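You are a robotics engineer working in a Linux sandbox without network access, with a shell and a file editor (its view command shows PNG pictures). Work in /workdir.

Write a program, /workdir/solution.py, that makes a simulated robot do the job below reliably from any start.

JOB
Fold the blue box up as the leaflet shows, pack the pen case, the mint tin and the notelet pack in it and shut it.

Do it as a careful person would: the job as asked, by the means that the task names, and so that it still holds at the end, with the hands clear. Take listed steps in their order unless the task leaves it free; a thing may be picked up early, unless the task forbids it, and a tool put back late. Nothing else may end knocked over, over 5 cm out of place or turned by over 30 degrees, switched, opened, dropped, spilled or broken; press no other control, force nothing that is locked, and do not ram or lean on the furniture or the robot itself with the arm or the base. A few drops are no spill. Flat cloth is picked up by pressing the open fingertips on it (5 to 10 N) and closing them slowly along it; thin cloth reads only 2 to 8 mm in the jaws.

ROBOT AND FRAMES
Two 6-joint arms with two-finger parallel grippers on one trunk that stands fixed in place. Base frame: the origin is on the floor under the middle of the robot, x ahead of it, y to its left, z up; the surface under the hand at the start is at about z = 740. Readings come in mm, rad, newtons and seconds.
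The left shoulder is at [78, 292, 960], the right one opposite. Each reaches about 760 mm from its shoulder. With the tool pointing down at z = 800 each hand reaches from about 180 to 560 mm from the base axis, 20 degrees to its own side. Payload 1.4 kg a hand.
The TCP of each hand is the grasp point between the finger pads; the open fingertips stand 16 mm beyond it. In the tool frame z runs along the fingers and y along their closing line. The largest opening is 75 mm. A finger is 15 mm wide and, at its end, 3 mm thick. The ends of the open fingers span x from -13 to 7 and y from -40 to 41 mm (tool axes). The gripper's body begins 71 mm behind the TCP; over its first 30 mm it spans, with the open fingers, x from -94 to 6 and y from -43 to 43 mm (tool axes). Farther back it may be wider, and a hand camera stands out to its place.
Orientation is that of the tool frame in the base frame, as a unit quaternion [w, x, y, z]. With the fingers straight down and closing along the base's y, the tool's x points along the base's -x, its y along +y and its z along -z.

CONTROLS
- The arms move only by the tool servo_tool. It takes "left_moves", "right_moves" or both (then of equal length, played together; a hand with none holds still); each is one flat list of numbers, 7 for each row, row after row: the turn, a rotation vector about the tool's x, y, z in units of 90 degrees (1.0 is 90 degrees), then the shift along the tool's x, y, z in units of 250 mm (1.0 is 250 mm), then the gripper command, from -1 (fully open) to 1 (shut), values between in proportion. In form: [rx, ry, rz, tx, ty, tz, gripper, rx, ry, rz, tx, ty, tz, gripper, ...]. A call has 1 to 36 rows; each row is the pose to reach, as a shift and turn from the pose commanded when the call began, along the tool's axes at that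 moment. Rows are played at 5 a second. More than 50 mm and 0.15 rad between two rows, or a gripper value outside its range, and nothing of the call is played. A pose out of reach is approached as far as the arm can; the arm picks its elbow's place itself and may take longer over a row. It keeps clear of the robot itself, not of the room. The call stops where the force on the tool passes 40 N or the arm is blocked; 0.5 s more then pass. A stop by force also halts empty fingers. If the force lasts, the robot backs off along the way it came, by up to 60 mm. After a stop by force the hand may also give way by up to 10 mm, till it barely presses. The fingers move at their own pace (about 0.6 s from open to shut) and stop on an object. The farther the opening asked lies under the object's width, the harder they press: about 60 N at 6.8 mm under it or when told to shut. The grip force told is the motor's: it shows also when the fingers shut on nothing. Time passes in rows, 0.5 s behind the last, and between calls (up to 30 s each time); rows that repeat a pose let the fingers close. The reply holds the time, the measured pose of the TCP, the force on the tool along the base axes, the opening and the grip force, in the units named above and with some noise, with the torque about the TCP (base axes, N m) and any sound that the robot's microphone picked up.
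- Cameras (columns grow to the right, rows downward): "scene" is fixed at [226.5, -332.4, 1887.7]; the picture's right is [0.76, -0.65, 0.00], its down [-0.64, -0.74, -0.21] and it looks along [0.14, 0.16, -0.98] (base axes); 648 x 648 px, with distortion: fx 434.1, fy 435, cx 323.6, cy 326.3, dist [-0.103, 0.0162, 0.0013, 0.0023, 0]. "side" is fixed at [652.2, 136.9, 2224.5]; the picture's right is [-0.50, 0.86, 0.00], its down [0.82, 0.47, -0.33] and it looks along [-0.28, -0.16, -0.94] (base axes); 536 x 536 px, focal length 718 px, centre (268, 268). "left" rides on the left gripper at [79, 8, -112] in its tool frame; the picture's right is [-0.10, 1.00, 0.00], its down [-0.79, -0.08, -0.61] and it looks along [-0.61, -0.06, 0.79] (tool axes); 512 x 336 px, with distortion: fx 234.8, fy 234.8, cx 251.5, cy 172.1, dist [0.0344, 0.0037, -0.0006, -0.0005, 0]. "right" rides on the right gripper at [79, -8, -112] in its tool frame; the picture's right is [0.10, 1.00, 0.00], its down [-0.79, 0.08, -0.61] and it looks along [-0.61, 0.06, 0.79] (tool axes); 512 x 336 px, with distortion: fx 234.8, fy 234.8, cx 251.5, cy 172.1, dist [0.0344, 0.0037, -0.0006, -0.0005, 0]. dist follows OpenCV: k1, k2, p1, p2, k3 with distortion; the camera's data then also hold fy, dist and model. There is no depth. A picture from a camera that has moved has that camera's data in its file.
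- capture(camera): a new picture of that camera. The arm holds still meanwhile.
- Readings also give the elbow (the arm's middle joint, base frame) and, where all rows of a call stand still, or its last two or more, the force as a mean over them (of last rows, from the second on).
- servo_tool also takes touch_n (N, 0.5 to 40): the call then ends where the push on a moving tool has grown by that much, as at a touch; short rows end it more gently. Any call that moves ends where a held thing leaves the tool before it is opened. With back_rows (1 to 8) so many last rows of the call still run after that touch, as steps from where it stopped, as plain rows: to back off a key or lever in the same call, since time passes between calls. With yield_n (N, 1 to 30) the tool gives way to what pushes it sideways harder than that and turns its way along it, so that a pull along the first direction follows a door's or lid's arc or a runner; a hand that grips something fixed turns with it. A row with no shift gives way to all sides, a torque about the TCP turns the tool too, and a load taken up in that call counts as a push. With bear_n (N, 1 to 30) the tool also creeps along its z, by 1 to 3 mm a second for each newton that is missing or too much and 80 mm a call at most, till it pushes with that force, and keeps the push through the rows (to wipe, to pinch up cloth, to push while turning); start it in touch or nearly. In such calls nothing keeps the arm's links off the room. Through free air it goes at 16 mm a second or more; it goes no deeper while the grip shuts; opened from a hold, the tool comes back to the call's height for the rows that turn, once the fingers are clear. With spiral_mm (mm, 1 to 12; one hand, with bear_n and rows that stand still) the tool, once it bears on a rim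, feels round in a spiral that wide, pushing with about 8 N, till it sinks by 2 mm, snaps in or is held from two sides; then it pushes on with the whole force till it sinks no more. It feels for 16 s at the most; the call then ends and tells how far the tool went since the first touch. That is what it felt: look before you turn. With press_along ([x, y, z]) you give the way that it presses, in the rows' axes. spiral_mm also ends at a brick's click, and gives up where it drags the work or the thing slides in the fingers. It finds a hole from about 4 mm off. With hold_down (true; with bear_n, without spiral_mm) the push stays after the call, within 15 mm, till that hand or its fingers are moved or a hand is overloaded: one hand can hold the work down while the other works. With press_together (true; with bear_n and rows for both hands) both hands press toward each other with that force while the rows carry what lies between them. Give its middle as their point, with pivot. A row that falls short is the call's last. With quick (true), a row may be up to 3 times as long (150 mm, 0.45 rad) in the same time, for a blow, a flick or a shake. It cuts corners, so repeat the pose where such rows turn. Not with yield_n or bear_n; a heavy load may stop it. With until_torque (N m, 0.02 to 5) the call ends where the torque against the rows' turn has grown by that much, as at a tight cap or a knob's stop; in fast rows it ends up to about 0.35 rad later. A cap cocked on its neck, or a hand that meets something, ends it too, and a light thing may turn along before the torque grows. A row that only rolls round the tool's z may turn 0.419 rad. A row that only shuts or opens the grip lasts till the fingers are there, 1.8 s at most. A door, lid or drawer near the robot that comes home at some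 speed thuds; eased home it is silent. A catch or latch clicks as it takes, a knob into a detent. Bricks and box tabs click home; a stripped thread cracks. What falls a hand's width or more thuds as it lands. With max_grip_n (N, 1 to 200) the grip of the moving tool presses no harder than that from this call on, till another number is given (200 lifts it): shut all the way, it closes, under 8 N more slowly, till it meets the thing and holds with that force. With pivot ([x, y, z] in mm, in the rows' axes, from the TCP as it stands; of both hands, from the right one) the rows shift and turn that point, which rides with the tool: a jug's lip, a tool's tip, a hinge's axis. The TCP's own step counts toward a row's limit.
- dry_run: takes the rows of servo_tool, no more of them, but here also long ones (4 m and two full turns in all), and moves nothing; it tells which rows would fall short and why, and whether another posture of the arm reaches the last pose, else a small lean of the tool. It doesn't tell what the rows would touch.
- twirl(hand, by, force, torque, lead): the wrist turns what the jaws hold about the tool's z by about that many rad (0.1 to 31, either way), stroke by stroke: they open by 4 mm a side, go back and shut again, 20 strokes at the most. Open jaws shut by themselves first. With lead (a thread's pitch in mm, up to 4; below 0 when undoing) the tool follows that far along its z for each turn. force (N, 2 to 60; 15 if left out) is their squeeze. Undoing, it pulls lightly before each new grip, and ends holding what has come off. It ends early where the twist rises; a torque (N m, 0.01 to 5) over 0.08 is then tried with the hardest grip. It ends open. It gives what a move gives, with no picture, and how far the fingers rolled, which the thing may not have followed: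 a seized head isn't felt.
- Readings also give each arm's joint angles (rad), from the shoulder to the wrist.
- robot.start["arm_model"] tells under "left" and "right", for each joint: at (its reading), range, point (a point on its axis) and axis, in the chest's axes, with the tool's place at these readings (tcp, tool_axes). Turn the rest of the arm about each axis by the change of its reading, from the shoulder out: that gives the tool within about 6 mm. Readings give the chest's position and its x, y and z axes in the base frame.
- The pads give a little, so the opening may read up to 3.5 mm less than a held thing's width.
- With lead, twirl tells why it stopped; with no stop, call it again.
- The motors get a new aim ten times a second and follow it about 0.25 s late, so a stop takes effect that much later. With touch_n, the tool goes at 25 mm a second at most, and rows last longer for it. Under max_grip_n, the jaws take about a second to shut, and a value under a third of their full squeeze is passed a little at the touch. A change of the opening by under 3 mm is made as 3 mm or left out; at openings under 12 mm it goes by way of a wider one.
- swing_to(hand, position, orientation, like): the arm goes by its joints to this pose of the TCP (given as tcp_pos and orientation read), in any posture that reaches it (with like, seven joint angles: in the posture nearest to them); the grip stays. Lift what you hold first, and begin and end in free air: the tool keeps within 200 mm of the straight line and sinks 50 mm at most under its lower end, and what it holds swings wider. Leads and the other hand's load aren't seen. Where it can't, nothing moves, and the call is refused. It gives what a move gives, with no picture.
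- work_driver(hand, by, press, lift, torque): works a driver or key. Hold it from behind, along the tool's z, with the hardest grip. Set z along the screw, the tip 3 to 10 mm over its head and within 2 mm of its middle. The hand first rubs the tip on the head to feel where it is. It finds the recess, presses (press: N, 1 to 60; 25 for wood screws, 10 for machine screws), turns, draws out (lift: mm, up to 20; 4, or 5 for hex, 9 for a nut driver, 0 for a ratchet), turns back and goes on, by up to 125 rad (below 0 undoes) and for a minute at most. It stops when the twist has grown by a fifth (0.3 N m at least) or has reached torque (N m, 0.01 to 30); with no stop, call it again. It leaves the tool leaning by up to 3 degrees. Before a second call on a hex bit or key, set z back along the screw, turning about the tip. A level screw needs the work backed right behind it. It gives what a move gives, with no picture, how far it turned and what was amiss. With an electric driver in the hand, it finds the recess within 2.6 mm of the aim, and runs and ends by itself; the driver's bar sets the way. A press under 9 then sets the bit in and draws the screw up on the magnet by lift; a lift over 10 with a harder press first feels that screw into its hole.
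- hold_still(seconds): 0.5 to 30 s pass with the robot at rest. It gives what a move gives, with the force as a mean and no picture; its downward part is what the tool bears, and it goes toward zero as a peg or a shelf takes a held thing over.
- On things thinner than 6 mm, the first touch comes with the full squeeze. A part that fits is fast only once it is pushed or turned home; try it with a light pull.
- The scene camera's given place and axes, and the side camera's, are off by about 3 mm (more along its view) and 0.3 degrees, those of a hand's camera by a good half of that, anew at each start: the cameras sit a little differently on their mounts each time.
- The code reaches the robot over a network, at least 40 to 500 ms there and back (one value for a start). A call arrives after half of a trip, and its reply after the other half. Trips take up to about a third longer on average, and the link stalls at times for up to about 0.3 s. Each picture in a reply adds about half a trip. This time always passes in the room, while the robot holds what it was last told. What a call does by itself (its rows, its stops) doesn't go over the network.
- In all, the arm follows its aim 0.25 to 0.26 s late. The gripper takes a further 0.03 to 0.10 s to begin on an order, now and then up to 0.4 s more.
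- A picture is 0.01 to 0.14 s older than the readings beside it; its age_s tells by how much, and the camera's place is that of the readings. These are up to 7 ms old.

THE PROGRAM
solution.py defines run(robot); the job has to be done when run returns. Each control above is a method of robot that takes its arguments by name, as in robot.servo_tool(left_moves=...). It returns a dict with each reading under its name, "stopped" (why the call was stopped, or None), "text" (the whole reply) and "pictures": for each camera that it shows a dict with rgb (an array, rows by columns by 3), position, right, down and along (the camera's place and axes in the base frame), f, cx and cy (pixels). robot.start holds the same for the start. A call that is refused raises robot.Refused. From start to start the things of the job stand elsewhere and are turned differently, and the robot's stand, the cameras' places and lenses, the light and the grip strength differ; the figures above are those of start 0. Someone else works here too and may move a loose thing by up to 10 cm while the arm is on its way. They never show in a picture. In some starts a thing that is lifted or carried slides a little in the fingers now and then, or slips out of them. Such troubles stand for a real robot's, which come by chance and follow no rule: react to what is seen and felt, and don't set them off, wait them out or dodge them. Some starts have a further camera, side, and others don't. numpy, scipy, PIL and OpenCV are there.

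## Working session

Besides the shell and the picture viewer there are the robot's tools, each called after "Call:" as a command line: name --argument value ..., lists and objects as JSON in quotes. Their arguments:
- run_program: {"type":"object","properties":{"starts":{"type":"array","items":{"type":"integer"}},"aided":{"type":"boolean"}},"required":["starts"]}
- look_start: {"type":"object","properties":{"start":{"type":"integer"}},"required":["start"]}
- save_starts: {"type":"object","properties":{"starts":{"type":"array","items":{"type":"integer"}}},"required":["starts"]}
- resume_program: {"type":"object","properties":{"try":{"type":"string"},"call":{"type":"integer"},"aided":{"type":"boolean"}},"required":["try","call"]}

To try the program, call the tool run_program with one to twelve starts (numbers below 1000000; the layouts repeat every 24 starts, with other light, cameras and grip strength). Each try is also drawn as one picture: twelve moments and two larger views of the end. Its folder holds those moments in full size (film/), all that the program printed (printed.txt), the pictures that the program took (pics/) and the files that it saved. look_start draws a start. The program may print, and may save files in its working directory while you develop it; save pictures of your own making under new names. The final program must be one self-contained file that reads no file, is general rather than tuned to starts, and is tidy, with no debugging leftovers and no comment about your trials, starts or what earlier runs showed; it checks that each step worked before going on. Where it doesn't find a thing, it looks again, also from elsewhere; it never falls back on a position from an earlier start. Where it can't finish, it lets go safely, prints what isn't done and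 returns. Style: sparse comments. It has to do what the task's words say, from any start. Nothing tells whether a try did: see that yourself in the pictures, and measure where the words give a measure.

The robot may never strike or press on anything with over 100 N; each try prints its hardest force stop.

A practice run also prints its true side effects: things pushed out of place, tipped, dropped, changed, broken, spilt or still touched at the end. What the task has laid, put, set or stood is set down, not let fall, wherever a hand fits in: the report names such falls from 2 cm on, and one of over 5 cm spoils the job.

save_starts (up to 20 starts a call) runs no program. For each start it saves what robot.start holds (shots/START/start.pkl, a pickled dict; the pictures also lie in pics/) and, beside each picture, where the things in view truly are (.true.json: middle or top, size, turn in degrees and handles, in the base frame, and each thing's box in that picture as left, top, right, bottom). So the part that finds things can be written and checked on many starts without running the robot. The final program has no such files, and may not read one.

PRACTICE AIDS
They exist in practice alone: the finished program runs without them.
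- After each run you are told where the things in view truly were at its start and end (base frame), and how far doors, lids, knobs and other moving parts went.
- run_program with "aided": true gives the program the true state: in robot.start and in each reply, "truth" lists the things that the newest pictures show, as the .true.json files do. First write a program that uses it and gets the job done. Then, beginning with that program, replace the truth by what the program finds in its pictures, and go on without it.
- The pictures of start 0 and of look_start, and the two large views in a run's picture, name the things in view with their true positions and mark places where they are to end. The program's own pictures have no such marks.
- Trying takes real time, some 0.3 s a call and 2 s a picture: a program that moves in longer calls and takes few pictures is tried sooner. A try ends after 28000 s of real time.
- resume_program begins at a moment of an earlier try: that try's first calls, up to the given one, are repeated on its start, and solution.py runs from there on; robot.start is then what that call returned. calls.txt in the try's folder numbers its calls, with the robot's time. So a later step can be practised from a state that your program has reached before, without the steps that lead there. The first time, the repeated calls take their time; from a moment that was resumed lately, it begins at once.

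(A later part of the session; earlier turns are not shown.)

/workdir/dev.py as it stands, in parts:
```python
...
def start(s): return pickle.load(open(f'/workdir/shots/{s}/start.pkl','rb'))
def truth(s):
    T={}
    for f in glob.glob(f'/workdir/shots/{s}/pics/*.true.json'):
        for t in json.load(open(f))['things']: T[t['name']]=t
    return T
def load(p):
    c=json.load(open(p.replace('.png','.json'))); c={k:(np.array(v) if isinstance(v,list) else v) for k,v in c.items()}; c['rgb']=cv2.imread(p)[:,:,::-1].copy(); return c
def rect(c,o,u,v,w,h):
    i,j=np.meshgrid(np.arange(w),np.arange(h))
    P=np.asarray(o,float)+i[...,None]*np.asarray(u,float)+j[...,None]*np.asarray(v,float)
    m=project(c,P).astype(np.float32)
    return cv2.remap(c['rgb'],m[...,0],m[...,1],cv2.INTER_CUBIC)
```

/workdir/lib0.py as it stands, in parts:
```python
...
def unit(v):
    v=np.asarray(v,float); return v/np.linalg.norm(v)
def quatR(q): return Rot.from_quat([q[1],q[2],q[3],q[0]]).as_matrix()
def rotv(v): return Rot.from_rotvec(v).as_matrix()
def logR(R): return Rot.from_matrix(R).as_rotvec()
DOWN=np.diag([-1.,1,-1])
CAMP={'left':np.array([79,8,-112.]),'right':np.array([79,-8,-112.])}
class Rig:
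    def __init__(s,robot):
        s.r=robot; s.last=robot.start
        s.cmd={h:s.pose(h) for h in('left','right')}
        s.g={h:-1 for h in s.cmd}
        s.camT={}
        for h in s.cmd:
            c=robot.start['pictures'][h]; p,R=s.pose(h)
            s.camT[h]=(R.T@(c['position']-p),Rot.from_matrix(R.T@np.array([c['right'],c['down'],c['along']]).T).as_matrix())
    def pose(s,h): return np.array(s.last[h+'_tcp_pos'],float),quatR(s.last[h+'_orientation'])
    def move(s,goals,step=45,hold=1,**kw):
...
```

View /workdir/v/a.png

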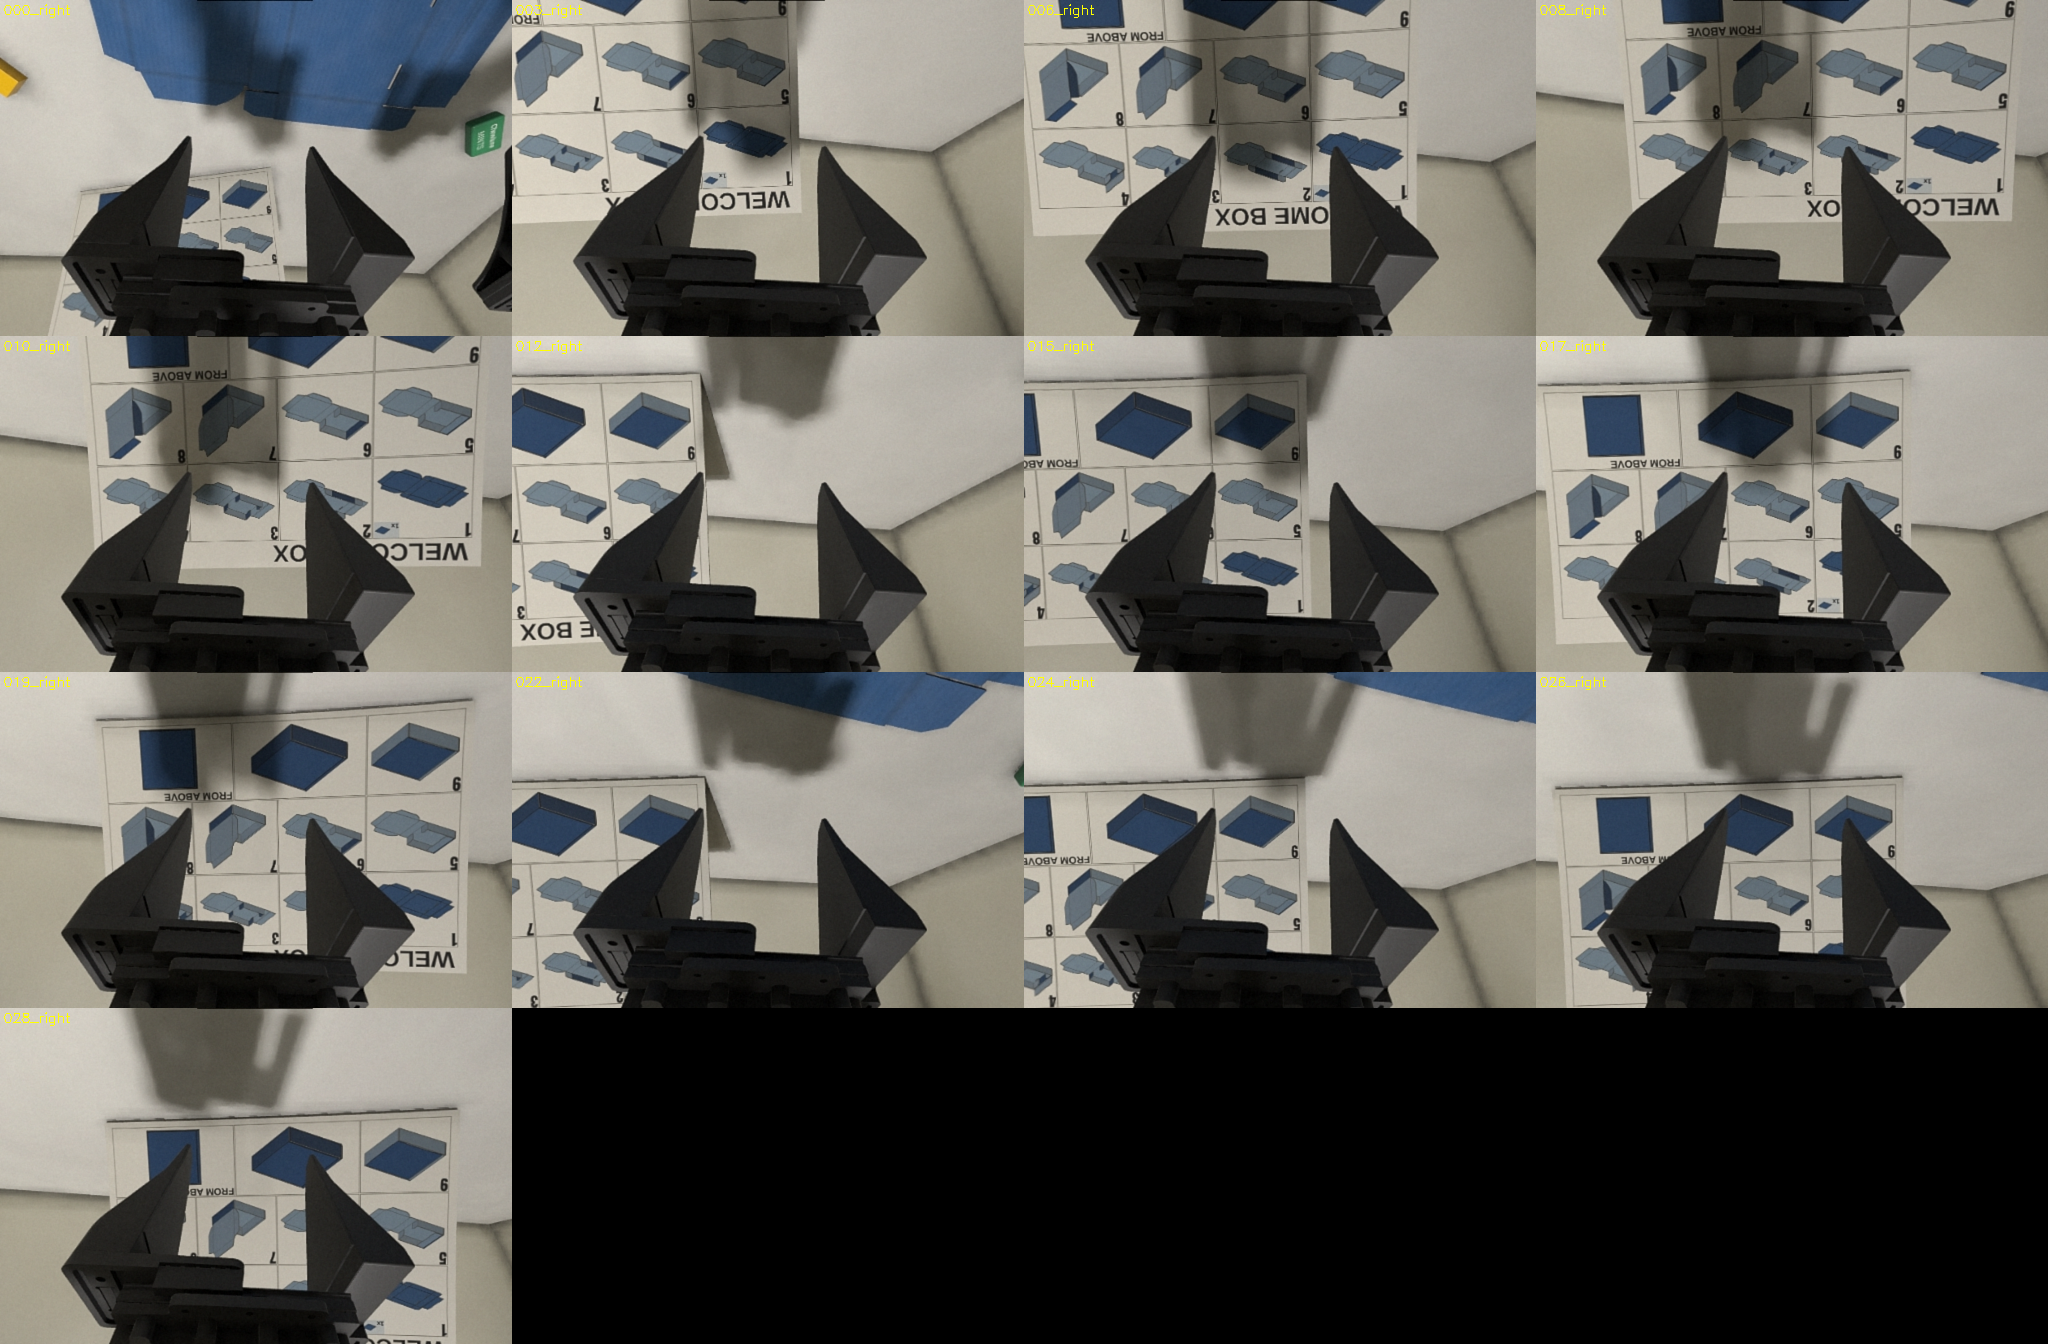

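```bash
cd /workdir; python3 -c "
import cv2,numpy as np
f=lambda n,x0,y0,x1,y1:cv2.resize(cv2.imread(f'runs/003_start20/pics/{n}_right.png')[y0:y1,x0:x1][::-1,::-1],(1500,int(1500*(y1-y0)/(x1-x0))),interpolation=cv2.INTER_LANCZOS4)
o=np.vstack([f('008',90,25,485,200),f('019',100,35,470,130)])
o=(255*(o/255.)**0.7).astype(np.uint8)
cv2.imwrite('v/a.png',o)"
```

```text
(no output)
```

View /workdir/v/a.png

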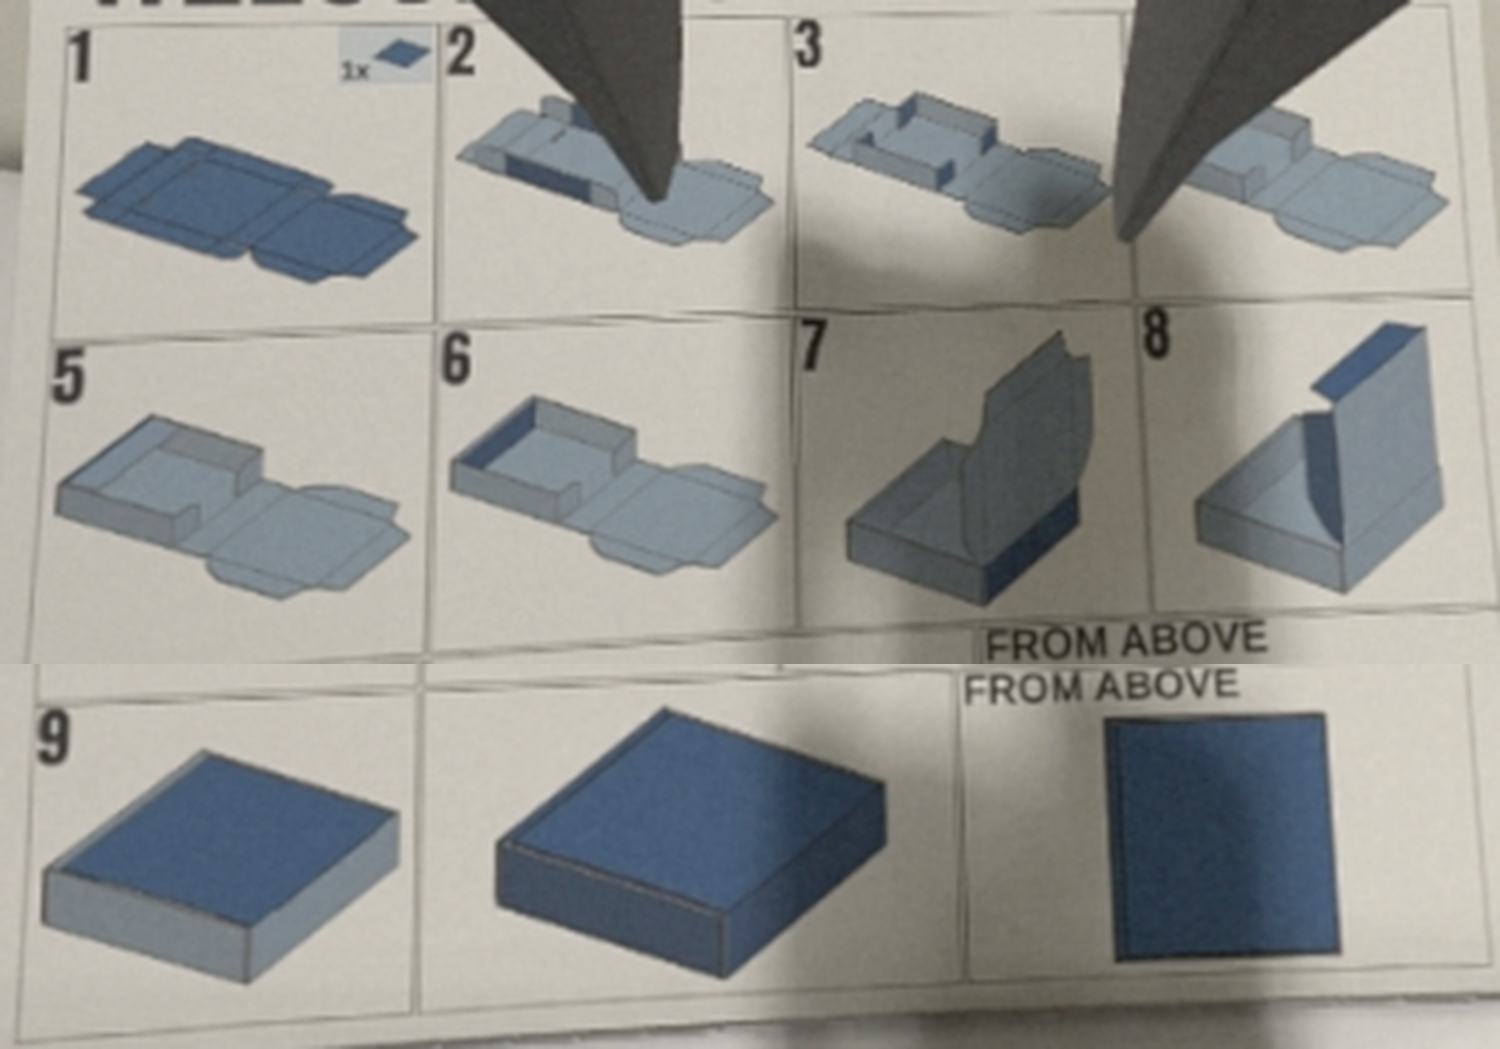

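```bash
cd /workdir; cat >> dev.py <<'E'
PIV={'back wall':(0,91.6),'front wall':(0,-91.6),'inner wall':(0,-146.5),'left back ear':(-121.2,88.3),'left front ear':(-121.2,-88.3),'left lid wing':(-92.1,226.3),'left side':(-96.5,0),'lid':(0,139.6),'lid flap':(0,312.7),'right back ear':(121.2,88.3),'right front ear':(121.2,-88.3),'right lid wing':(92.1,226.3),'right side':(96.5,0),'wall top':(0,-139.6)}
def flatpose(T):
    A=[(0,0)];B=[T['blue box']['centre'][:2]]
    for n,p in PIV.items():
        if 'blue box '+n in T: A.append(p);B.append(T['blue box '+n]['pivot'][:2])
    A=np.array(A);B=np.array(B);a=A-A.mean(0);b=B-B.mean(0)
    th=np.arctan2((a[:,0]*b[:,1]-a[:,1]*b[:,0]).sum(),(a*b).sum());R=np.array([[np.cos(th),-np.sin(th)],[np.sin(th),np.cos(th)]])
    return B.mean(0)-R@A.mean(0),th
E
cat > stack.py <<'E'
from dev import *
S=3;ims=[]
for s in range(24):
    d=start(s);c,th=flatpose(truth(s));u=np.array([np.cos(th),np.sin(th),0]);v=np.array([-u[1],u[0],0])
    for k in('scene','side'):
        if k in d['pictures'] and d['pictures'][k]['along'][2]<-0.85:
            ims.append(rect(d['pictures'][k],np.r_[c,742]-v*220-u*170,v/S,u/S,600*S,340*S).astype(np.float32))
def blue(i): return np.clip(((i[...,2]-i[...,0])/(i[...,2]+i[...,0]+10)+0.05)/0.4,0,1)
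B=[blue(i) for i in ims]
ref=np.percentile(B,70,axis=0).astype(np.float32)
from scipy.optimize import minimize
sm=lambda a:cv2.GaussianBlur(cv2.resize(a,None,fx=1/S,fy=1/S,interpolation=cv2.INTER_AREA),(0,0),1)
for it in range(2):
    r=sm(ref);Ms=[]
    for b in B:
        bs=sm(b)
        def M(x,S=1):
            m=cv2.getRotationMatrix2D((300*S,170*S),x[2]/4,1+x[3]/300);m[:,2]+=x[:2]*S;return m
        f=lambda x:((cv2.warpAffine(bs,M(x),bs.shape[::-1])-r)**2).sum()
        Ms.append(minimize(f,np.zeros(4),method='Powell',options=dict(xtol=.05,ftol=1e-3)).x)
    Ms=np.array(Ms);Ms-=np.median(Ms,0)
    W=[cv2.warpAffine(i,M(x,S),i.shape[1::-1]) for i,x in zip(ims,Ms)]
    ref=np.percentile([blue(w) for w in W],60,axis=0).astype(np.float32)
print(Ms.std(0))
G=[(w[...,1]/np.percentile(w[...,1],85)).astype(np.float16) for w in W]
g=np.percentile(G,60,axis=0).astype(np.float32)
np.save('stack.npy',g)
o=cv2.cvtColor((np.clip((g-0.3)/0.6,0,1)**0.6*255).astype(np.uint8),cv2.COLOR_GRAY2BGR)
for v in range(-200,380,20): cv2.line(o,((v+220)*S,0),((v+220)*S,12),(0,0,255));cv2.putText(o,str(v),((v+220)*S-14,26),0,.45,(0,0,255))
for v in range(-160,170,20): cv2.line(o,(0,(v+170)*S),(12,(v+170)*S),(0,0,255));cv2.putText(o,str(v),(14,(v+170)*S+4),0,.45,(0,0,255))
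cv2.imwrite('v/a.png',o)
E
time python3 stack.py
```

```text
[4.59025721 4.03420162 0.94308165 2.39833431]
real	0m29.745s
user	0m28.700s
sys	0m8.916s
```

View /workdir/v/a.png

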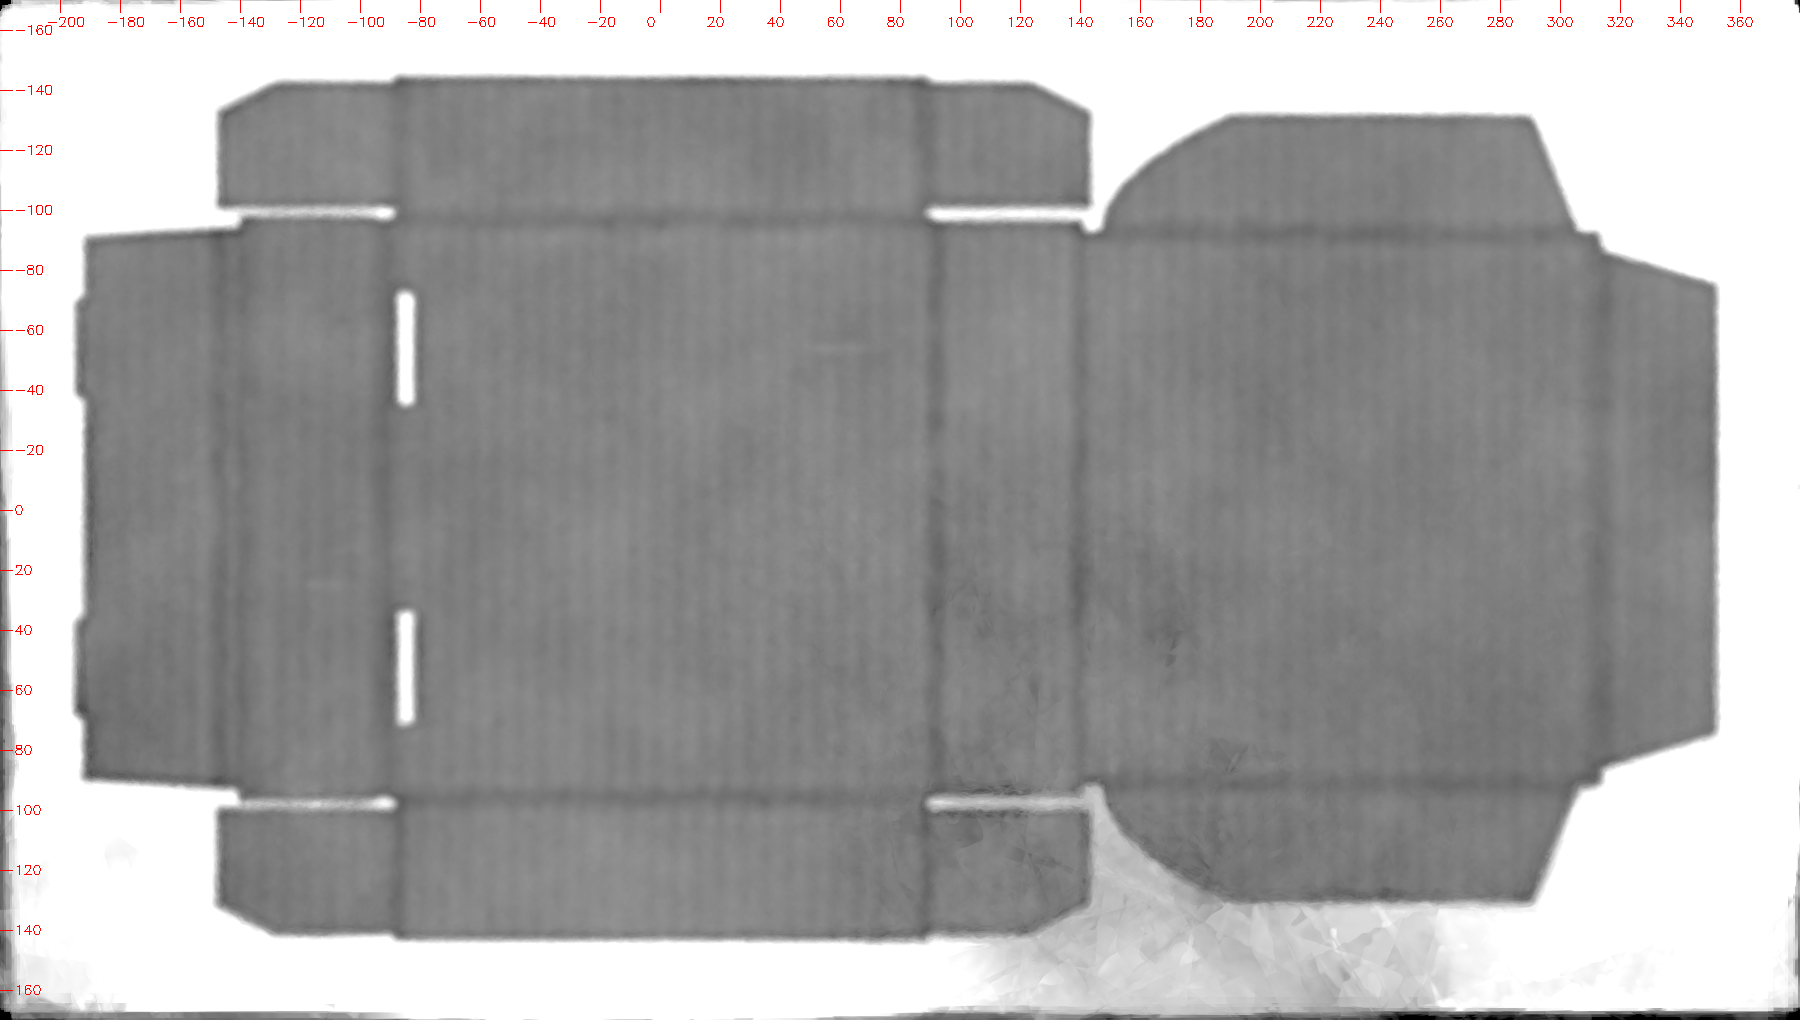

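```bash
cd /workdir; cat > kin0.py <<'E'
SIGN={'left':1,'right':-1}
LO=np.array([-2.583,-1.536,0.035,-1.536,0.035,-2.059]);HI=np.array([3.019,2.059,3.054,1.536,3.107,2.059])
UPPER,FORE,BEND,WRIST=264.0,252.24,0.24017,74.0
TOOL=np.array([44.0,0,166.3])
def rx(a): c,s=np.cos(a),np.sin(a); return np.array([[1,0,0],[0,c,-s],[0,s,c]])
def ry(a): c,s=np.cos(a),np.sin(a); return np.array([[c,0,s],[0,1,0],[-s,0,c]])
def rz(a): c,s=np.cos(a),np.sin(a); return np.array([[c,-s,0],[s,c,0],[0,0,1]])
def fk(h,q):
    s=SIGN[h]; R=rz(-s*q[0]); t=R[:,1]
    b=np.array([60,300.*s,960]); sh=b+20*R[:,0]
    el=sh+UPPER*(R@ry(q[1]))[:,2]; wr=el+FORE*(R@ry(q[1]+q[2]-BEND))[:,2]
    R4=R@ry(q[1]+q[2]+q[3]); w=wr+WRIST*R4[:,2]
    R6=R4@rx(-s*(q[4]-np.pi/2))@rz(-s*q[5])
    return w+R6@TOOL,R6,np.array([b,sh,el,wr,w,w]),np.array([[0,0,-s],t,t,t,-s*R4[:,0],-s*R6[:,2]])
def ik(h,p,R):
    s=SIGN[h]; w=p-R@TOOL-[60,300.*s,960]
    hd=np.arctan2(w[1],w[0]); M=rz(-hd)@R
    pit=np.arctan2(M[0,2],M[2,2])%(2*np.pi); N=ry(-pit)@M
    a=np.arctan2(-N[1,2],N[2,2]); roll=np.arctan2(-N[0,1],N[0,0])
    r=np.hypot(w[0],w[1])-20-WRIST*np.sin(pit); z=w[2]-WRIST*np.cos(pit)
    c=(r*r+z*z-UPPER**2-FORE**2)/(2*UPPER*FORE)
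    if abs(c)>1: return None
    e=np.arccos(c); q1=np.arctan2(r,z)-np.arctan2(FORE*np.sin(e),UPPER+FORE*c)
    return np.array([-s*hd,q1,e+BEND,pit-q1-e-BEND,np.pi/2-s*a,-s*roll])
def margin(h,p,R):
    q=ik(h,p,R)
    return -1 if q is None else min((q-LO).min(),(HI-q).min(),q[2]-BEND-0.25)
def joints(r,h): return np.delete(np.array(r[h+'_joint angles']),2)
E
cat > e2.py <<'E'
def run(robot):
    g=Rig(robot); log=[]
    T={t['name']:t for t in robot.start['truth']} if isinstance(robot.start['truth'],list) else print(robot.start['truth'])
    c=np.array(T['blue box']['centre']); l=np.array(T['blue box lid']['centre']); v=unit(l-c); u=np.array([v[1],-v[0],0])
    park={h:(np.array([250,430.*SIGN[h],1000]),DOWN,-1) for h in SIGN}
    g.move(park)
    log.append(('scene',None,robot.capture(camera='scene')))
    rng=np.random.default_rng(1)
    for h in SIGN:
        n=0
        while n<20:
            R=rz(-SIGN[h]*0.7)@rotv([rng.uniform(-.6,.6),rng.uniform(-.7,.3),0])@rz(rng.uniform(-1.5,1.5))@DOWN
            p=c+u*rng.uniform(-140,140)+v*rng.uniform(-170,200)+[0,0,rng.uniform(60,150)]
            p0,R0=g.cmd[h]
            if p[0]<280 or min(margin(h,p0+(p-p0)*t,R0@rotv(logR(R0.T@R)*t)) for t in np.linspace(0.1,1,10))<0.08: continue
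            if (p+R@CAMP[h])[0]<220 or (p-R@TOOL)[0]<230: continue
            r=g.move({h:(p,R,-1 if n%2 else 1)},hold=2)
            if 'reach' in r['text']: print(r['text'])
            log.append((h,(p,R),robot.capture(camera=h))); n+=1
        g.move({h:park[h]})
    pickle.dump(log,open('log.pkl','wb'))
E
cat lib0.py kin0.py > l0.py; python3 -c "
from l0 import *; from dev import *
for s in (0,1,5):
  d=start(s)
  for h in SIGN:
    q=joints(d,h);p,R=fk(h,q)[:2];print((p-d[h+'_tcp_pos']).round(1),logR(R.T@quatR(d[h+'_orientation'])).round(4),(ik(h,p,R)-q).round(4))
    m=d['arm_model'][h];print((fk(h,np.delete(m['at'],2))[0]-m['tcp']-[0,0,960]).round(2))
"; cat l0.py e2.py > solution.py
```

```text
[-0.   0.7  0.2] [ 0.0017 -0.0002  0.    ] [ 0. -0.  0. -0.  0. -0.]
[-0.02 -0.01  0.01]
[ 0.  -0.3 -0.2] [-0.0007  0.0008 -0.002 ] [-0.  0.  0. -0.  0. -0.]
[-0.01  0.07  0.01]
[-0.2  0.1 -0.1] [ 0.0003 -0.0004 -0.0009] [-0.  0.  0. -0.  0. -0.]
[-0.01  0.03  0.06]
[ 0.2 -0.2 -0.2] [ 0.0006 -0.0019  0.    ] [ 0.  0. -0.  0.  0.  0.]
[-0.03 -0.01  0.  ]
[-0.1  0.1 -0.1] [ 0.0002 -0.0021  0.    ] [ 0.  0. -0.  0.  0.  0.]
[-0.03 -0.05 -0.01]
[-0.3  0.   0.2] [ 0.0008 -0.0006  0.    ] [ 0. -0. -0.  0.  0.  0.]
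[ 0.01 -0.03 -0.03]
```

Call:
run_program --starts '[0,13,9]' --aided true

```text
start 0: the program ran to its end; ended at 123 s after 84 calls; force stops 0; side effects: none; picture: runs/004_start0/film.png
truly, at the start (base frame, mm): blue box middle [401.0, -12.0, 741.0], turned 161.0 degrees; pen case middle [265.0, -463.0, 750.0], turned 86.0 degrees; blue box inside top [400.0, -13.0, 743.0], turned 161.0 degrees; mint tin middle [258.0, 321.0, 750.0], turned -10.0 degrees; notelet pack middle [460.0, 296.0, 749.0], turned -165.0 degrees; blue box right front ear middle [324.0, 138.0, 741.0], turned to -0.0 degrees (shut 90.0, open 0.0); blue box wall top middle [447.0, 124.0, 741.0], turned to -0.0 degrees (shut 90.0, open 0.0); blue box inner wall middle [455.0, 149.0, 741.0], turned to 0.0 degrees (shut 90.0, open 0.0); blue box front wall middle [438.0, 98.0, 741.0], turned to -0.0 degrees (shut 90.0, open 0.0); blue box right side middle [287.0, 27.0, 741.0], turned to 0.0 degrees (shut 90.0, open 0.0); blue box right back ear middle [250.0, -83.0, 741.0], turned to 0.0 degrees (shut 90.0, open 0.0); blue box back wall middle [364.0, -122.0, 741.0], turned to -0.0 degrees (shut 90.0, open 0.0); blue box right lid wing middle [223.0, -194.0, 741.0], turned to 0.0 degrees (shut 90.0, open 0.0); blue box left front ear middle [553.0, 61.0, 741.0], turned to -0.0 degrees (shut 90.0, open 0.0); blue box lid middle [329.0, -226.0, 741.0], turned to 0.0 degrees (shut 90.0, open 0.0); blue box left side middle [515.0, -50.0, 741.0], turned to 0.0 degrees (shut 90.0, open 0.0)
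truly, at the end (base frame, mm): blue box middle [401.0, -12.0, 741.0], turned 161.0 degrees; pen case middle [265.0, -463.0, 750.0], turned 86.0 degrees; blue box inside top [400.0, -13.0, 743.0], turned 161.0 degrees; mint tin middle [258.0, 321.0, 750.0], turned -10.0 degrees; notelet pack middle [460.0, 296.0, 749.0], turned -165.0 degrees; blue box lid flap middle [295.0, -327.0, 741.0], turned to 0.0 degrees (shut 90.0, open 0.0); blue box lid middle [329.0, -226.0, 741.0], turned to 0.0 degrees (shut 90.0, open 0.0); blue box right lid wing middle [223.0, -194.0, 741.0], turned to 0.0 degrees (shut 90.0, open 0.0); blue box left lid wing middle [433.0, -265.0, 741.0], turned to 0.0 degrees (shut 90.0, open 0.0); blue box right front ear middle [324.0, 138.0, 741.0], turned to -0.0 degrees (shut 90.0, open 0.0); blue box back wall middle [364.0, -122.0, 741.0], turned to -0.0 degrees (shut 90.0, open 0.0); blue box inner wall middle [455.0, 149.0, 741.0], turned to 0.0 degrees (shut 90.0, open 0.0); blue box right back ear middle [250.0, -83.0, 741.0], turned to 0.0 degrees (shut 90.0, open 0.0); blue box wall top middle [447.0, 124.0, 741.0], turned to -0.0 degrees (shut 90.0, open 0.0); blue box left back ear middle [478.0, -159.0, 741.0], turned to 0.0 degrees (shut 90.0, open 0.0)
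truly, parts that move: blue box right front ear turns from 90 (shut) to 0 (open) degrees: -0 at the start, -0 to -0 on the way, -0 at the end; blue box wall top turns from 90 (shut) to 0 (open) degrees: -0 at the start, -0 to -0 on the way, -0 at the end; blue box inner wall turns from 90 (shut) to 0 (open) degrees: 0 at the start, 0 to 0 on the way, 0 at the end; blue box front wall turns from 90 (shut) to 0 (open) degrees: -0 at the start, -0 to -0 on the way, -0 at the end; blue box right side turns from 90 (shut) to 0 (open) degrees: 0 at the start, 0 to 0 on the way, 0 at the end; blue box right back ear turns from 90 (shut) to 0 (open) degrees: 0 at the start, 0 to 0 on the way, 0 at the end; blue box back wall turns from 90 (shut) to 0 (open) degrees: -0 at the start, -0 to -0 on the way, -0 at the end; blue box right lid wing turns from 90 (shut) to 0 (open) degrees: 0 at the start, 0 to 0 on the way, 0 at the end

start 13: the program ran to its end; ended at 112 s after 84 calls; force stops 0; side effects: none; picture: runs/004_start13/film.png
truly, at the start (base frame, mm): blue box middle [423.0, -59.0, 741.0], turned -173.0 degrees; pen case middle [368.0, -504.0, 750.0], turned -171.0 degrees; blue box inside top [423.0, -60.0, 743.0], turned -173.0 degrees; mint tin middle [483.0, 285.0, 750.0], turned 78.0 degrees; notelet pack middle [363.0, 291.0, 749.0], turned 121.0 degrees; blue box right back ear middle [317.0, -187.0, 741.0], turned to 0.0 degrees (shut 90.0, open 0.0); blue box right side middle [303.0, -73.0, 741.0], turned to 0.0 degrees (shut 90.0, open 0.0); blue box back wall middle [437.0, -174.0, 741.0], turned to -0.0 degrees (shut 90.0, open 0.0); blue box right front ear middle [290.0, 44.0, 741.0], turned to -0.0 degrees (shut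 90.0, open 0.0); blue box inner wall middle [403.0, 110.0, 741.0], turned to 0.0 degrees (shut 90.0, open 0.0); blue box right lid wing middle [340.0, -300.0, 741.0], turned to 0.0 degrees (shut 90.0, open 0.0); blue box wall top middle [406.0, 83.0, 741.0], turned to -0.0 degrees (shut 90.0, open 0.0); blue box front wall middle [410.0, 56.0, 741.0], turned to -0.0 degrees (shut 90.0, open 0.0); blue box lid middle [450.0, -283.0, 741.0], turned to 0.0 degrees (shut 90.0, open 0.0); blue box left back ear middle [556.0, -159.0, 741.0], turned to 0.0 degrees (shut 90.0, open 0.0); blue box left side middle [543.0, -45.0, 741.0], turned to 0.0 degrees (shut 90.0, open 0.0)
truly, at the end (base frame, mm): blue box middle [423.0, -59.0, 741.0], turned -173.0 degrees; pen case middle [368.0, -504.0, 750.0], turned -171.0 degrees; blue box inside top [423.0, -60.0, 743.0], turned -173.0 degrees; mint tin middle [483.0, 285.0, 750.0], turned 78.0 degrees; notelet pack middle [363.0, 291.0, 749.0], turned 121.0 degrees; blue box right lid wing middle [340.0, -300.0, 741.0], turned to 0.0 degrees (shut 90.0, open 0.0); blue box lid flap middle [462.0, -389.0, 741.0], turned to 0.0 degrees (shut 90.0, open 0.0); blue box lid middle [450.0, -283.0, 741.0], turned to 0.0 degrees (shut 90.0, open 0.0); blue box right back ear middle [317.0, -187.0, 741.0], turned to 0.0 degrees (shut 90.0, open 0.0); blue box back wall middle [437.0, -174.0, 741.0], turned to -0.0 degrees (shut 90.0, open 0.0); blue box left lid wing middle [560.0, -274.0, 741.0], turned to 0.0 degrees (shut 90.0, open 0.0); blue box right side middle [303.0, -73.0, 741.0], turned to 0.0 degrees (shut 90.0, open 0.0); blue box inner wall middle [403.0, 110.0, 741.0], turned to 0.0 degrees (shut 90.0, open 0.0)
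truly, parts that move: blue box right back ear turns from 90 (shut) to 0 (open) degrees: 0 at the start, 0 to 0 on the way, 0 at the end; blue box right side turns from 90 (shut) to 0 (open) degrees: 0 at the start, 0 to 0 on the way, 0 at the end; blue box back wall turns from 90 (shut) to 0 (open) degrees: -0 at the start, -0 to -0 on the way, -0 at the end; blue box right front ear turns from 90 (shut) to 0 (open) degrees: -0 at the start, -0 to -0 on the way, -0 at the end; blue box inner wall turns from 90 (shut) to 0 (open) degrees: 0 at the start, 0 to 0 on the way, 0 at the end; blue box right lid wing turns from 90 (shut) to 0 (open) degrees: 0 at the start, 0 to 0 on the way, 0 at the end; blue box wall top turns from 90 (shut) to 0 (open) degrees: -0 at the start, -0 to -0 on the way, -0 at the end; blue box front wall turns from 90 (shut) to 0 (open) degrees: -0 at the start, -0 to -0 on the way, -0 at the end

start 9: the program ran to its end; ended at 144 s after 84 calls; force stops 0; side effects: none; picture: runs/004_start9/film.png
truly, at the start (base frame, mm): blue box middle [490.0, -140.0, 741.0], turned -8.0 degrees; pen case middle [364.0, -404.0, 750.0], turned -27.0 degrees; blue box inside top [491.0, -139.0, 743.0], turned -8.0 degrees; mint tin middle [471.0, 363.0, 750.0], turned 0.0 degrees; notelet pack middle [483.0, 280.0, 749.0], turned 98.0 degrees; blue box left side middle [371.0, -124.0, 741.0], turned to 0.0 degrees (shut 90.0, open 0.0); blue box left lid wing middle [412.0, 102.0, 741.0], turned to 0.0 degrees (shut 90.0, open 0.0); blue box left back ear middle [387.0, -10.0, 741.0], turned to 0.0 degrees (shut 90.0, open 0.0); blue box left front ear middle [355.0, -241.0, 741.0], turned to -0.0 degrees (shut 90.0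, open 0.0); blue box front wall middle [475.0, -255.0, 741.0], turned to -0.0 degrees (shut 90.0, open 0.0); blue box back wall middle [506.0, -26.0, 741.0], turned to -0.0 degrees (shut 90.0, open 0.0); blue box lid middle [521.0, 84.0, 741.0], turned to 0.0 degrees (shut 90.0, open 0.0); blue box wall top middle [471.0, -282.0, 741.0], turned to -0.0 degrees (shut 90.0, open 0.0); blue box inner wall middle [467.0, -309.0, 741.0], turned to 0.0 degrees (shut 90.0, open 0.0); blue box lid flap middle [535.0, 189.0, 741.0], turned to 0.0 degrees (shut 90.0, open 0.0); blue box right side middle [610.0, -157.0, 741.0], turned to 0.0 degrees (shut 90.0, open 0.0)
truly, at the end (base frame, mm): blue box middle [490.0, -140.0, 741.0], turned -8.0 degrees; pen case middle [364.0, -404.0, 750.0], turned -27.0 degrees; blue box inside top [491.0, -139.0, 743.0], turned -8.0 degrees; mint tin middle [471.0, 363.0, 750.0], turned 0.0 degrees; notelet pack middle [483.0, 280.0, 749.0], turned 98.0 degrees; blue box left front ear middle [355.0, -241.0, 741.0], turned to -0.0 degrees (shut 90.0, open 0.0); blue box inner wall middle [467.0, -309.0, 741.0], turned to 0.0 degrees (shut 90.0, open 0.0); blue box wall top middle [471.0, -282.0, 741.0], turned to -0.0 degrees (shut 90.0, open 0.0); blue box front wall middle [475.0, -255.0, 741.0], turned to -0.0 degrees (shut 90.0, open 0.0); blue box left side middle [371.0, -124.0, 741.0], turned to 0.0 degrees (shut 90.0, open 0.0); blue box left lid wing middle [412.0, 102.0, 741.0], turned to 0.0 degrees (shut 90.0, open 0.0)
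truly, parts that move: blue box left side turns from 90 (shut) to 0 (open) degrees: 0 at the start, 0 to 0 on the way, 0 at the end; blue box left lid wing turns from 90 (shut) to 0 (open) degrees: 0 at the start, 0 to 0 on the way, 0 at the end; blue box left back ear turns from 90 (shut) to 0 (open) degrees: 0 at the start, 0 to 0 on the way, 0 at the end; blue box left front ear turns from 90 (shut) to 0 (open) degrees: -0 at the start, -0 to -0 on the way, -0 at the end; blue box front wall turns from 90 (shut) to 0 (open) degrees: -0 at the start, -0 to -0 on the way, -0 at the end; blue box back wall turns from 90 (shut) to 0 (open) degrees: -0 at the start, -0 to -0 on the way, -0 at the end; blue box lid turns from 90 (shut) to 0 (open) degrees: 0 at the start, 0 to 0 on the way, 0 at the end; blue box wall top turns from 90 (shut) to 0 (open) degrees: -0 at the start, -0 to -0 on the way, -0 at the end
```

```bash
ls /workdir/runs/*/ | head -40; df -h /workdir
```

```text
/workdir/runs/003_start20/:
calls.txt
film
film.png
pics
printed.txt
solution.py

/workdir/runs/004_start0/:
calls.txt
film
film.png
log.pkl
pics
printed.txt
solution.py

/workdir/runs/004_start13/:
calls.txt
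film
film.png
log.pkl
pics
printed.txt
solution.py

/workdir/runs/004_start9/:
calls.txt
film
film.png
log.pkl
pics
printed.txt
solution.py
Filesystem      Size  Used Avail Use% Mounted on
/dev/vda        252G  1.6G   80G   2% /
```

```bash
cd /workdir; cat > flat.py <<'E'
from l0 import *; from dev import *
from scipy.optimize import least_squares
from scipy.spatial import cKDTree
from scipy.ndimage import map_coordinates
HALF=[(0,-193.3),(36.5,-193.3),(37.5,-196.5),(69.5,-196.5),(70.5,-193.3),(90.5,-193.3),(94,-146.5),(94,-139.6),(96.8,-139.6),(96.8,-88.3),(99.6,-88.3),(99.6,-148.3),(132.5,-148.3),(142.8,-128),(142.8,-88.3),(144.5,-88.3),(144.5,88.3),(142.8,88.3),(142.8,125),(132.5,143.7),(99.6,143.7),(99.6,88.3),(96.5,88.3),(96.5,139.6),(92.1,139.6),(92.1,147),(100,148.5),(108,154),(117,164),(125,177),(132,190),(132,291),(92.1,306),(92.1,312.7),(87,312.7),(75,352.7),(0,352.7)]
SLOT=[(34.5,-87.5),(34.5,-82.5),(72.5,-82.5),(72.5,-87.5),(34.5,-87.5)]
def outline():
    P=[];N=[]
    for poly in(HALF,SLOT):
        for a,b in zip(poly,poly[1:]):
            a=np.array(a);b=np.array(b);L=np.linalg.norm(b-a);n=int(L*2)+1
            for t in (np.arange(n)+.5)/n: P.append(a+(b-a)*t);N.append([(b-a)[1]/L,-(b-a)[0]/L])
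    P=np.array(P);N=np.array(N);return np.r_[P,P*[-1,1]],np.r_[N,N*[-1,1]]
OP,ON=outline();TREE=cKDTree(OP)
def edgepts(rgb):
    f=cv2.GaussianBlur(rgb.astype(np.float32),(0,0),0.8)
    b=(f[...,2]-f[...,0])/(f[...,2]+f[...,0]+10)
    m=(b>0.14).astype(np.uint8)
    cs=[c[:,0] for c in cv2.findContours(m,cv2.RETR_LIST,cv2.CHAIN_APPROX_NONE)[0] if len(c)>20]
    p=np.concatenate(cs).astype(float)
    r=f[...,0];gx=cv2.Sobel(r,-1,1,0);gy=cv2.Sobel(r,-1,0,1)
    S=lambda im,q:map_coordinates(im,[q[...,1],q[...,0]],order=1,mode='nearest')
    n=np.c_[S(gx,p),S(gy,p)];n/=np.linalg.norm(n,axis=1)[:,None]+1e-6
    o=S(r,p+n*3);i=S(r,p-n*3)
    H,W=r.shape
    k=(o>1.9*i)&(o>60)&(S(b,p-n*3)>0.2)&(p[:,0]>3)&(p[:,1]>3)&(p[:,0]<W-4)&(p[:,1]<H-4)
    p=p[k];n=n[k];t=np.arange(-3,3.1,.5);pr=S(r,p[:,None]+n[:,None]*t[:,None]);d=np.clip(np.diff(pr,axis=1),0,None)**2
    return p+n*((d*(t[1:]-.25)).sum(1)/(d.sum(1)+1e-9))[:,None]
def undist(c,p):
    K=np.array([[c['f'],0,c['cx']],[0,c.get('fy',c['f']),c['cy']],[0,0,1]])
    q=cv2.undistortPoints(p.reshape(-1,1,2),K,np.array(c.get('dist',np.zeros(5)),float)).reshape(-1,2);return np.c_[q,np.ones(len(q))]
def fitcam(c,bc,th,off=0):
    p=edgepts(c['rgb'])[::2];q=undist(c,p+off);R0=Rot.from_matrix(np.array([c['right'],c['down'],c['along']]).T).as_matrix();B=rz(th)
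    piv=R0@[0,0,137.]
    def pts(x):
        D=rotv(x[3:]/200);R=D@R0;o=c['position']+piv-D@piv+x[:3]
        d=q@R.T@B;ob=(o-np.r_[bc,0])@B
        t=(741.5-ob[2])/np.minimum(d[:,2],-0.05);return ob+d*t[:,None],d,t,o,R
    def res(x,i=None):
        P,d,t,_,_=pts(x)
        if i is None: i=TREE.query(P[:,:2])[1]
        return (((P[:,:2]-OP[i])*ON[i]).sum(1)-1.4*np.abs((d[:,:2]*ON[i]).sum(1)/d[:,2]))*150/np.maximum(t,150)
    x=np.zeros(6)
    for sc in [10]*4+[4]*4+[1.5]*4+[.6]*3:
        P=pts(x)[0];ds,i=TREE.query(P[:,:2]);k=ds<sc*5+3
        s=least_squares(lambda x:np.r_[res(x,i)[k],x*0.03*sc],x,loss='cauchy',f_scale=sc,max_nfev=4);x=s.x
    r=res(x);sd=np.sqrt(np.diag(np.linalg.inv(s.jac.T@s.jac)))
    return x,pts(x),r,sd
if __name__=='__main__':
    np.set_printoptions(precision=1,suppress=True,linewidth=200)
    out=[];allp=[]
    for s in(0,13,9):
        bc,th=flatpose(truth(s))
        for h,cmd,r in pickle.load(open(f'runs/004_start{s}/log.pkl','rb'))[1:]:
            try: x,P,res,sd=fitcam(r['pictures'][h],bc,th)
            except Exception as e: print(e);continue
            q=joints(r,h)
            if s==0: print(h[0],'err',x[:3],np.degrees(x[3:]/200),'med %.2f in %.2f sd %.1f'%(np.median(abs(res)),(abs(res)<1).mean(),sd.max()),'trk',np.array(r[h+'_tcp_pos'])-cmd[0],np.degrees(q-ik(h,*cmd)))
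            out.append(dict(s=s,h=h,q=q,o=P[3],R=P[4],sd=sd,inl=(abs(res)<1).mean(),cmd=cmd,r={k:v for k,v in r.items() if k!='pictures'},cam={k:v for k,v in r['pictures'][h].items() if k!='rgb'}))
            if (abs(res)<1).mean()>.7:
                i=TREE.query(P[0][:,:2])[1];d=P[1];k=P[2]<230
                allp.append((P[0][:,:2]-ON[i]*1.4*np.abs((d[:,:2]*ON[i]).sum(1)/d[:,2])[:,None])[k])
    pickle.dump((out,np.concatenate(allp)),open('cal.pkl','wb'))
E
time python3 flat.py
```

```text
Traceback (most recent call last):
  File "/workdir/flat.py", line 57, in <module>
    q=joints(r,h)
  File "/workdir/l0.py", line 68, in joints
    def joints(r,h): return np.delete(np.array(r[h+'_joint angles']),2)
                                               ~^^^^^^^^^^^^^^^^^^^
KeyError: 'left_joint angles'

real	0m0.735s
user	0m0.755s
sys	0m0.102s
```

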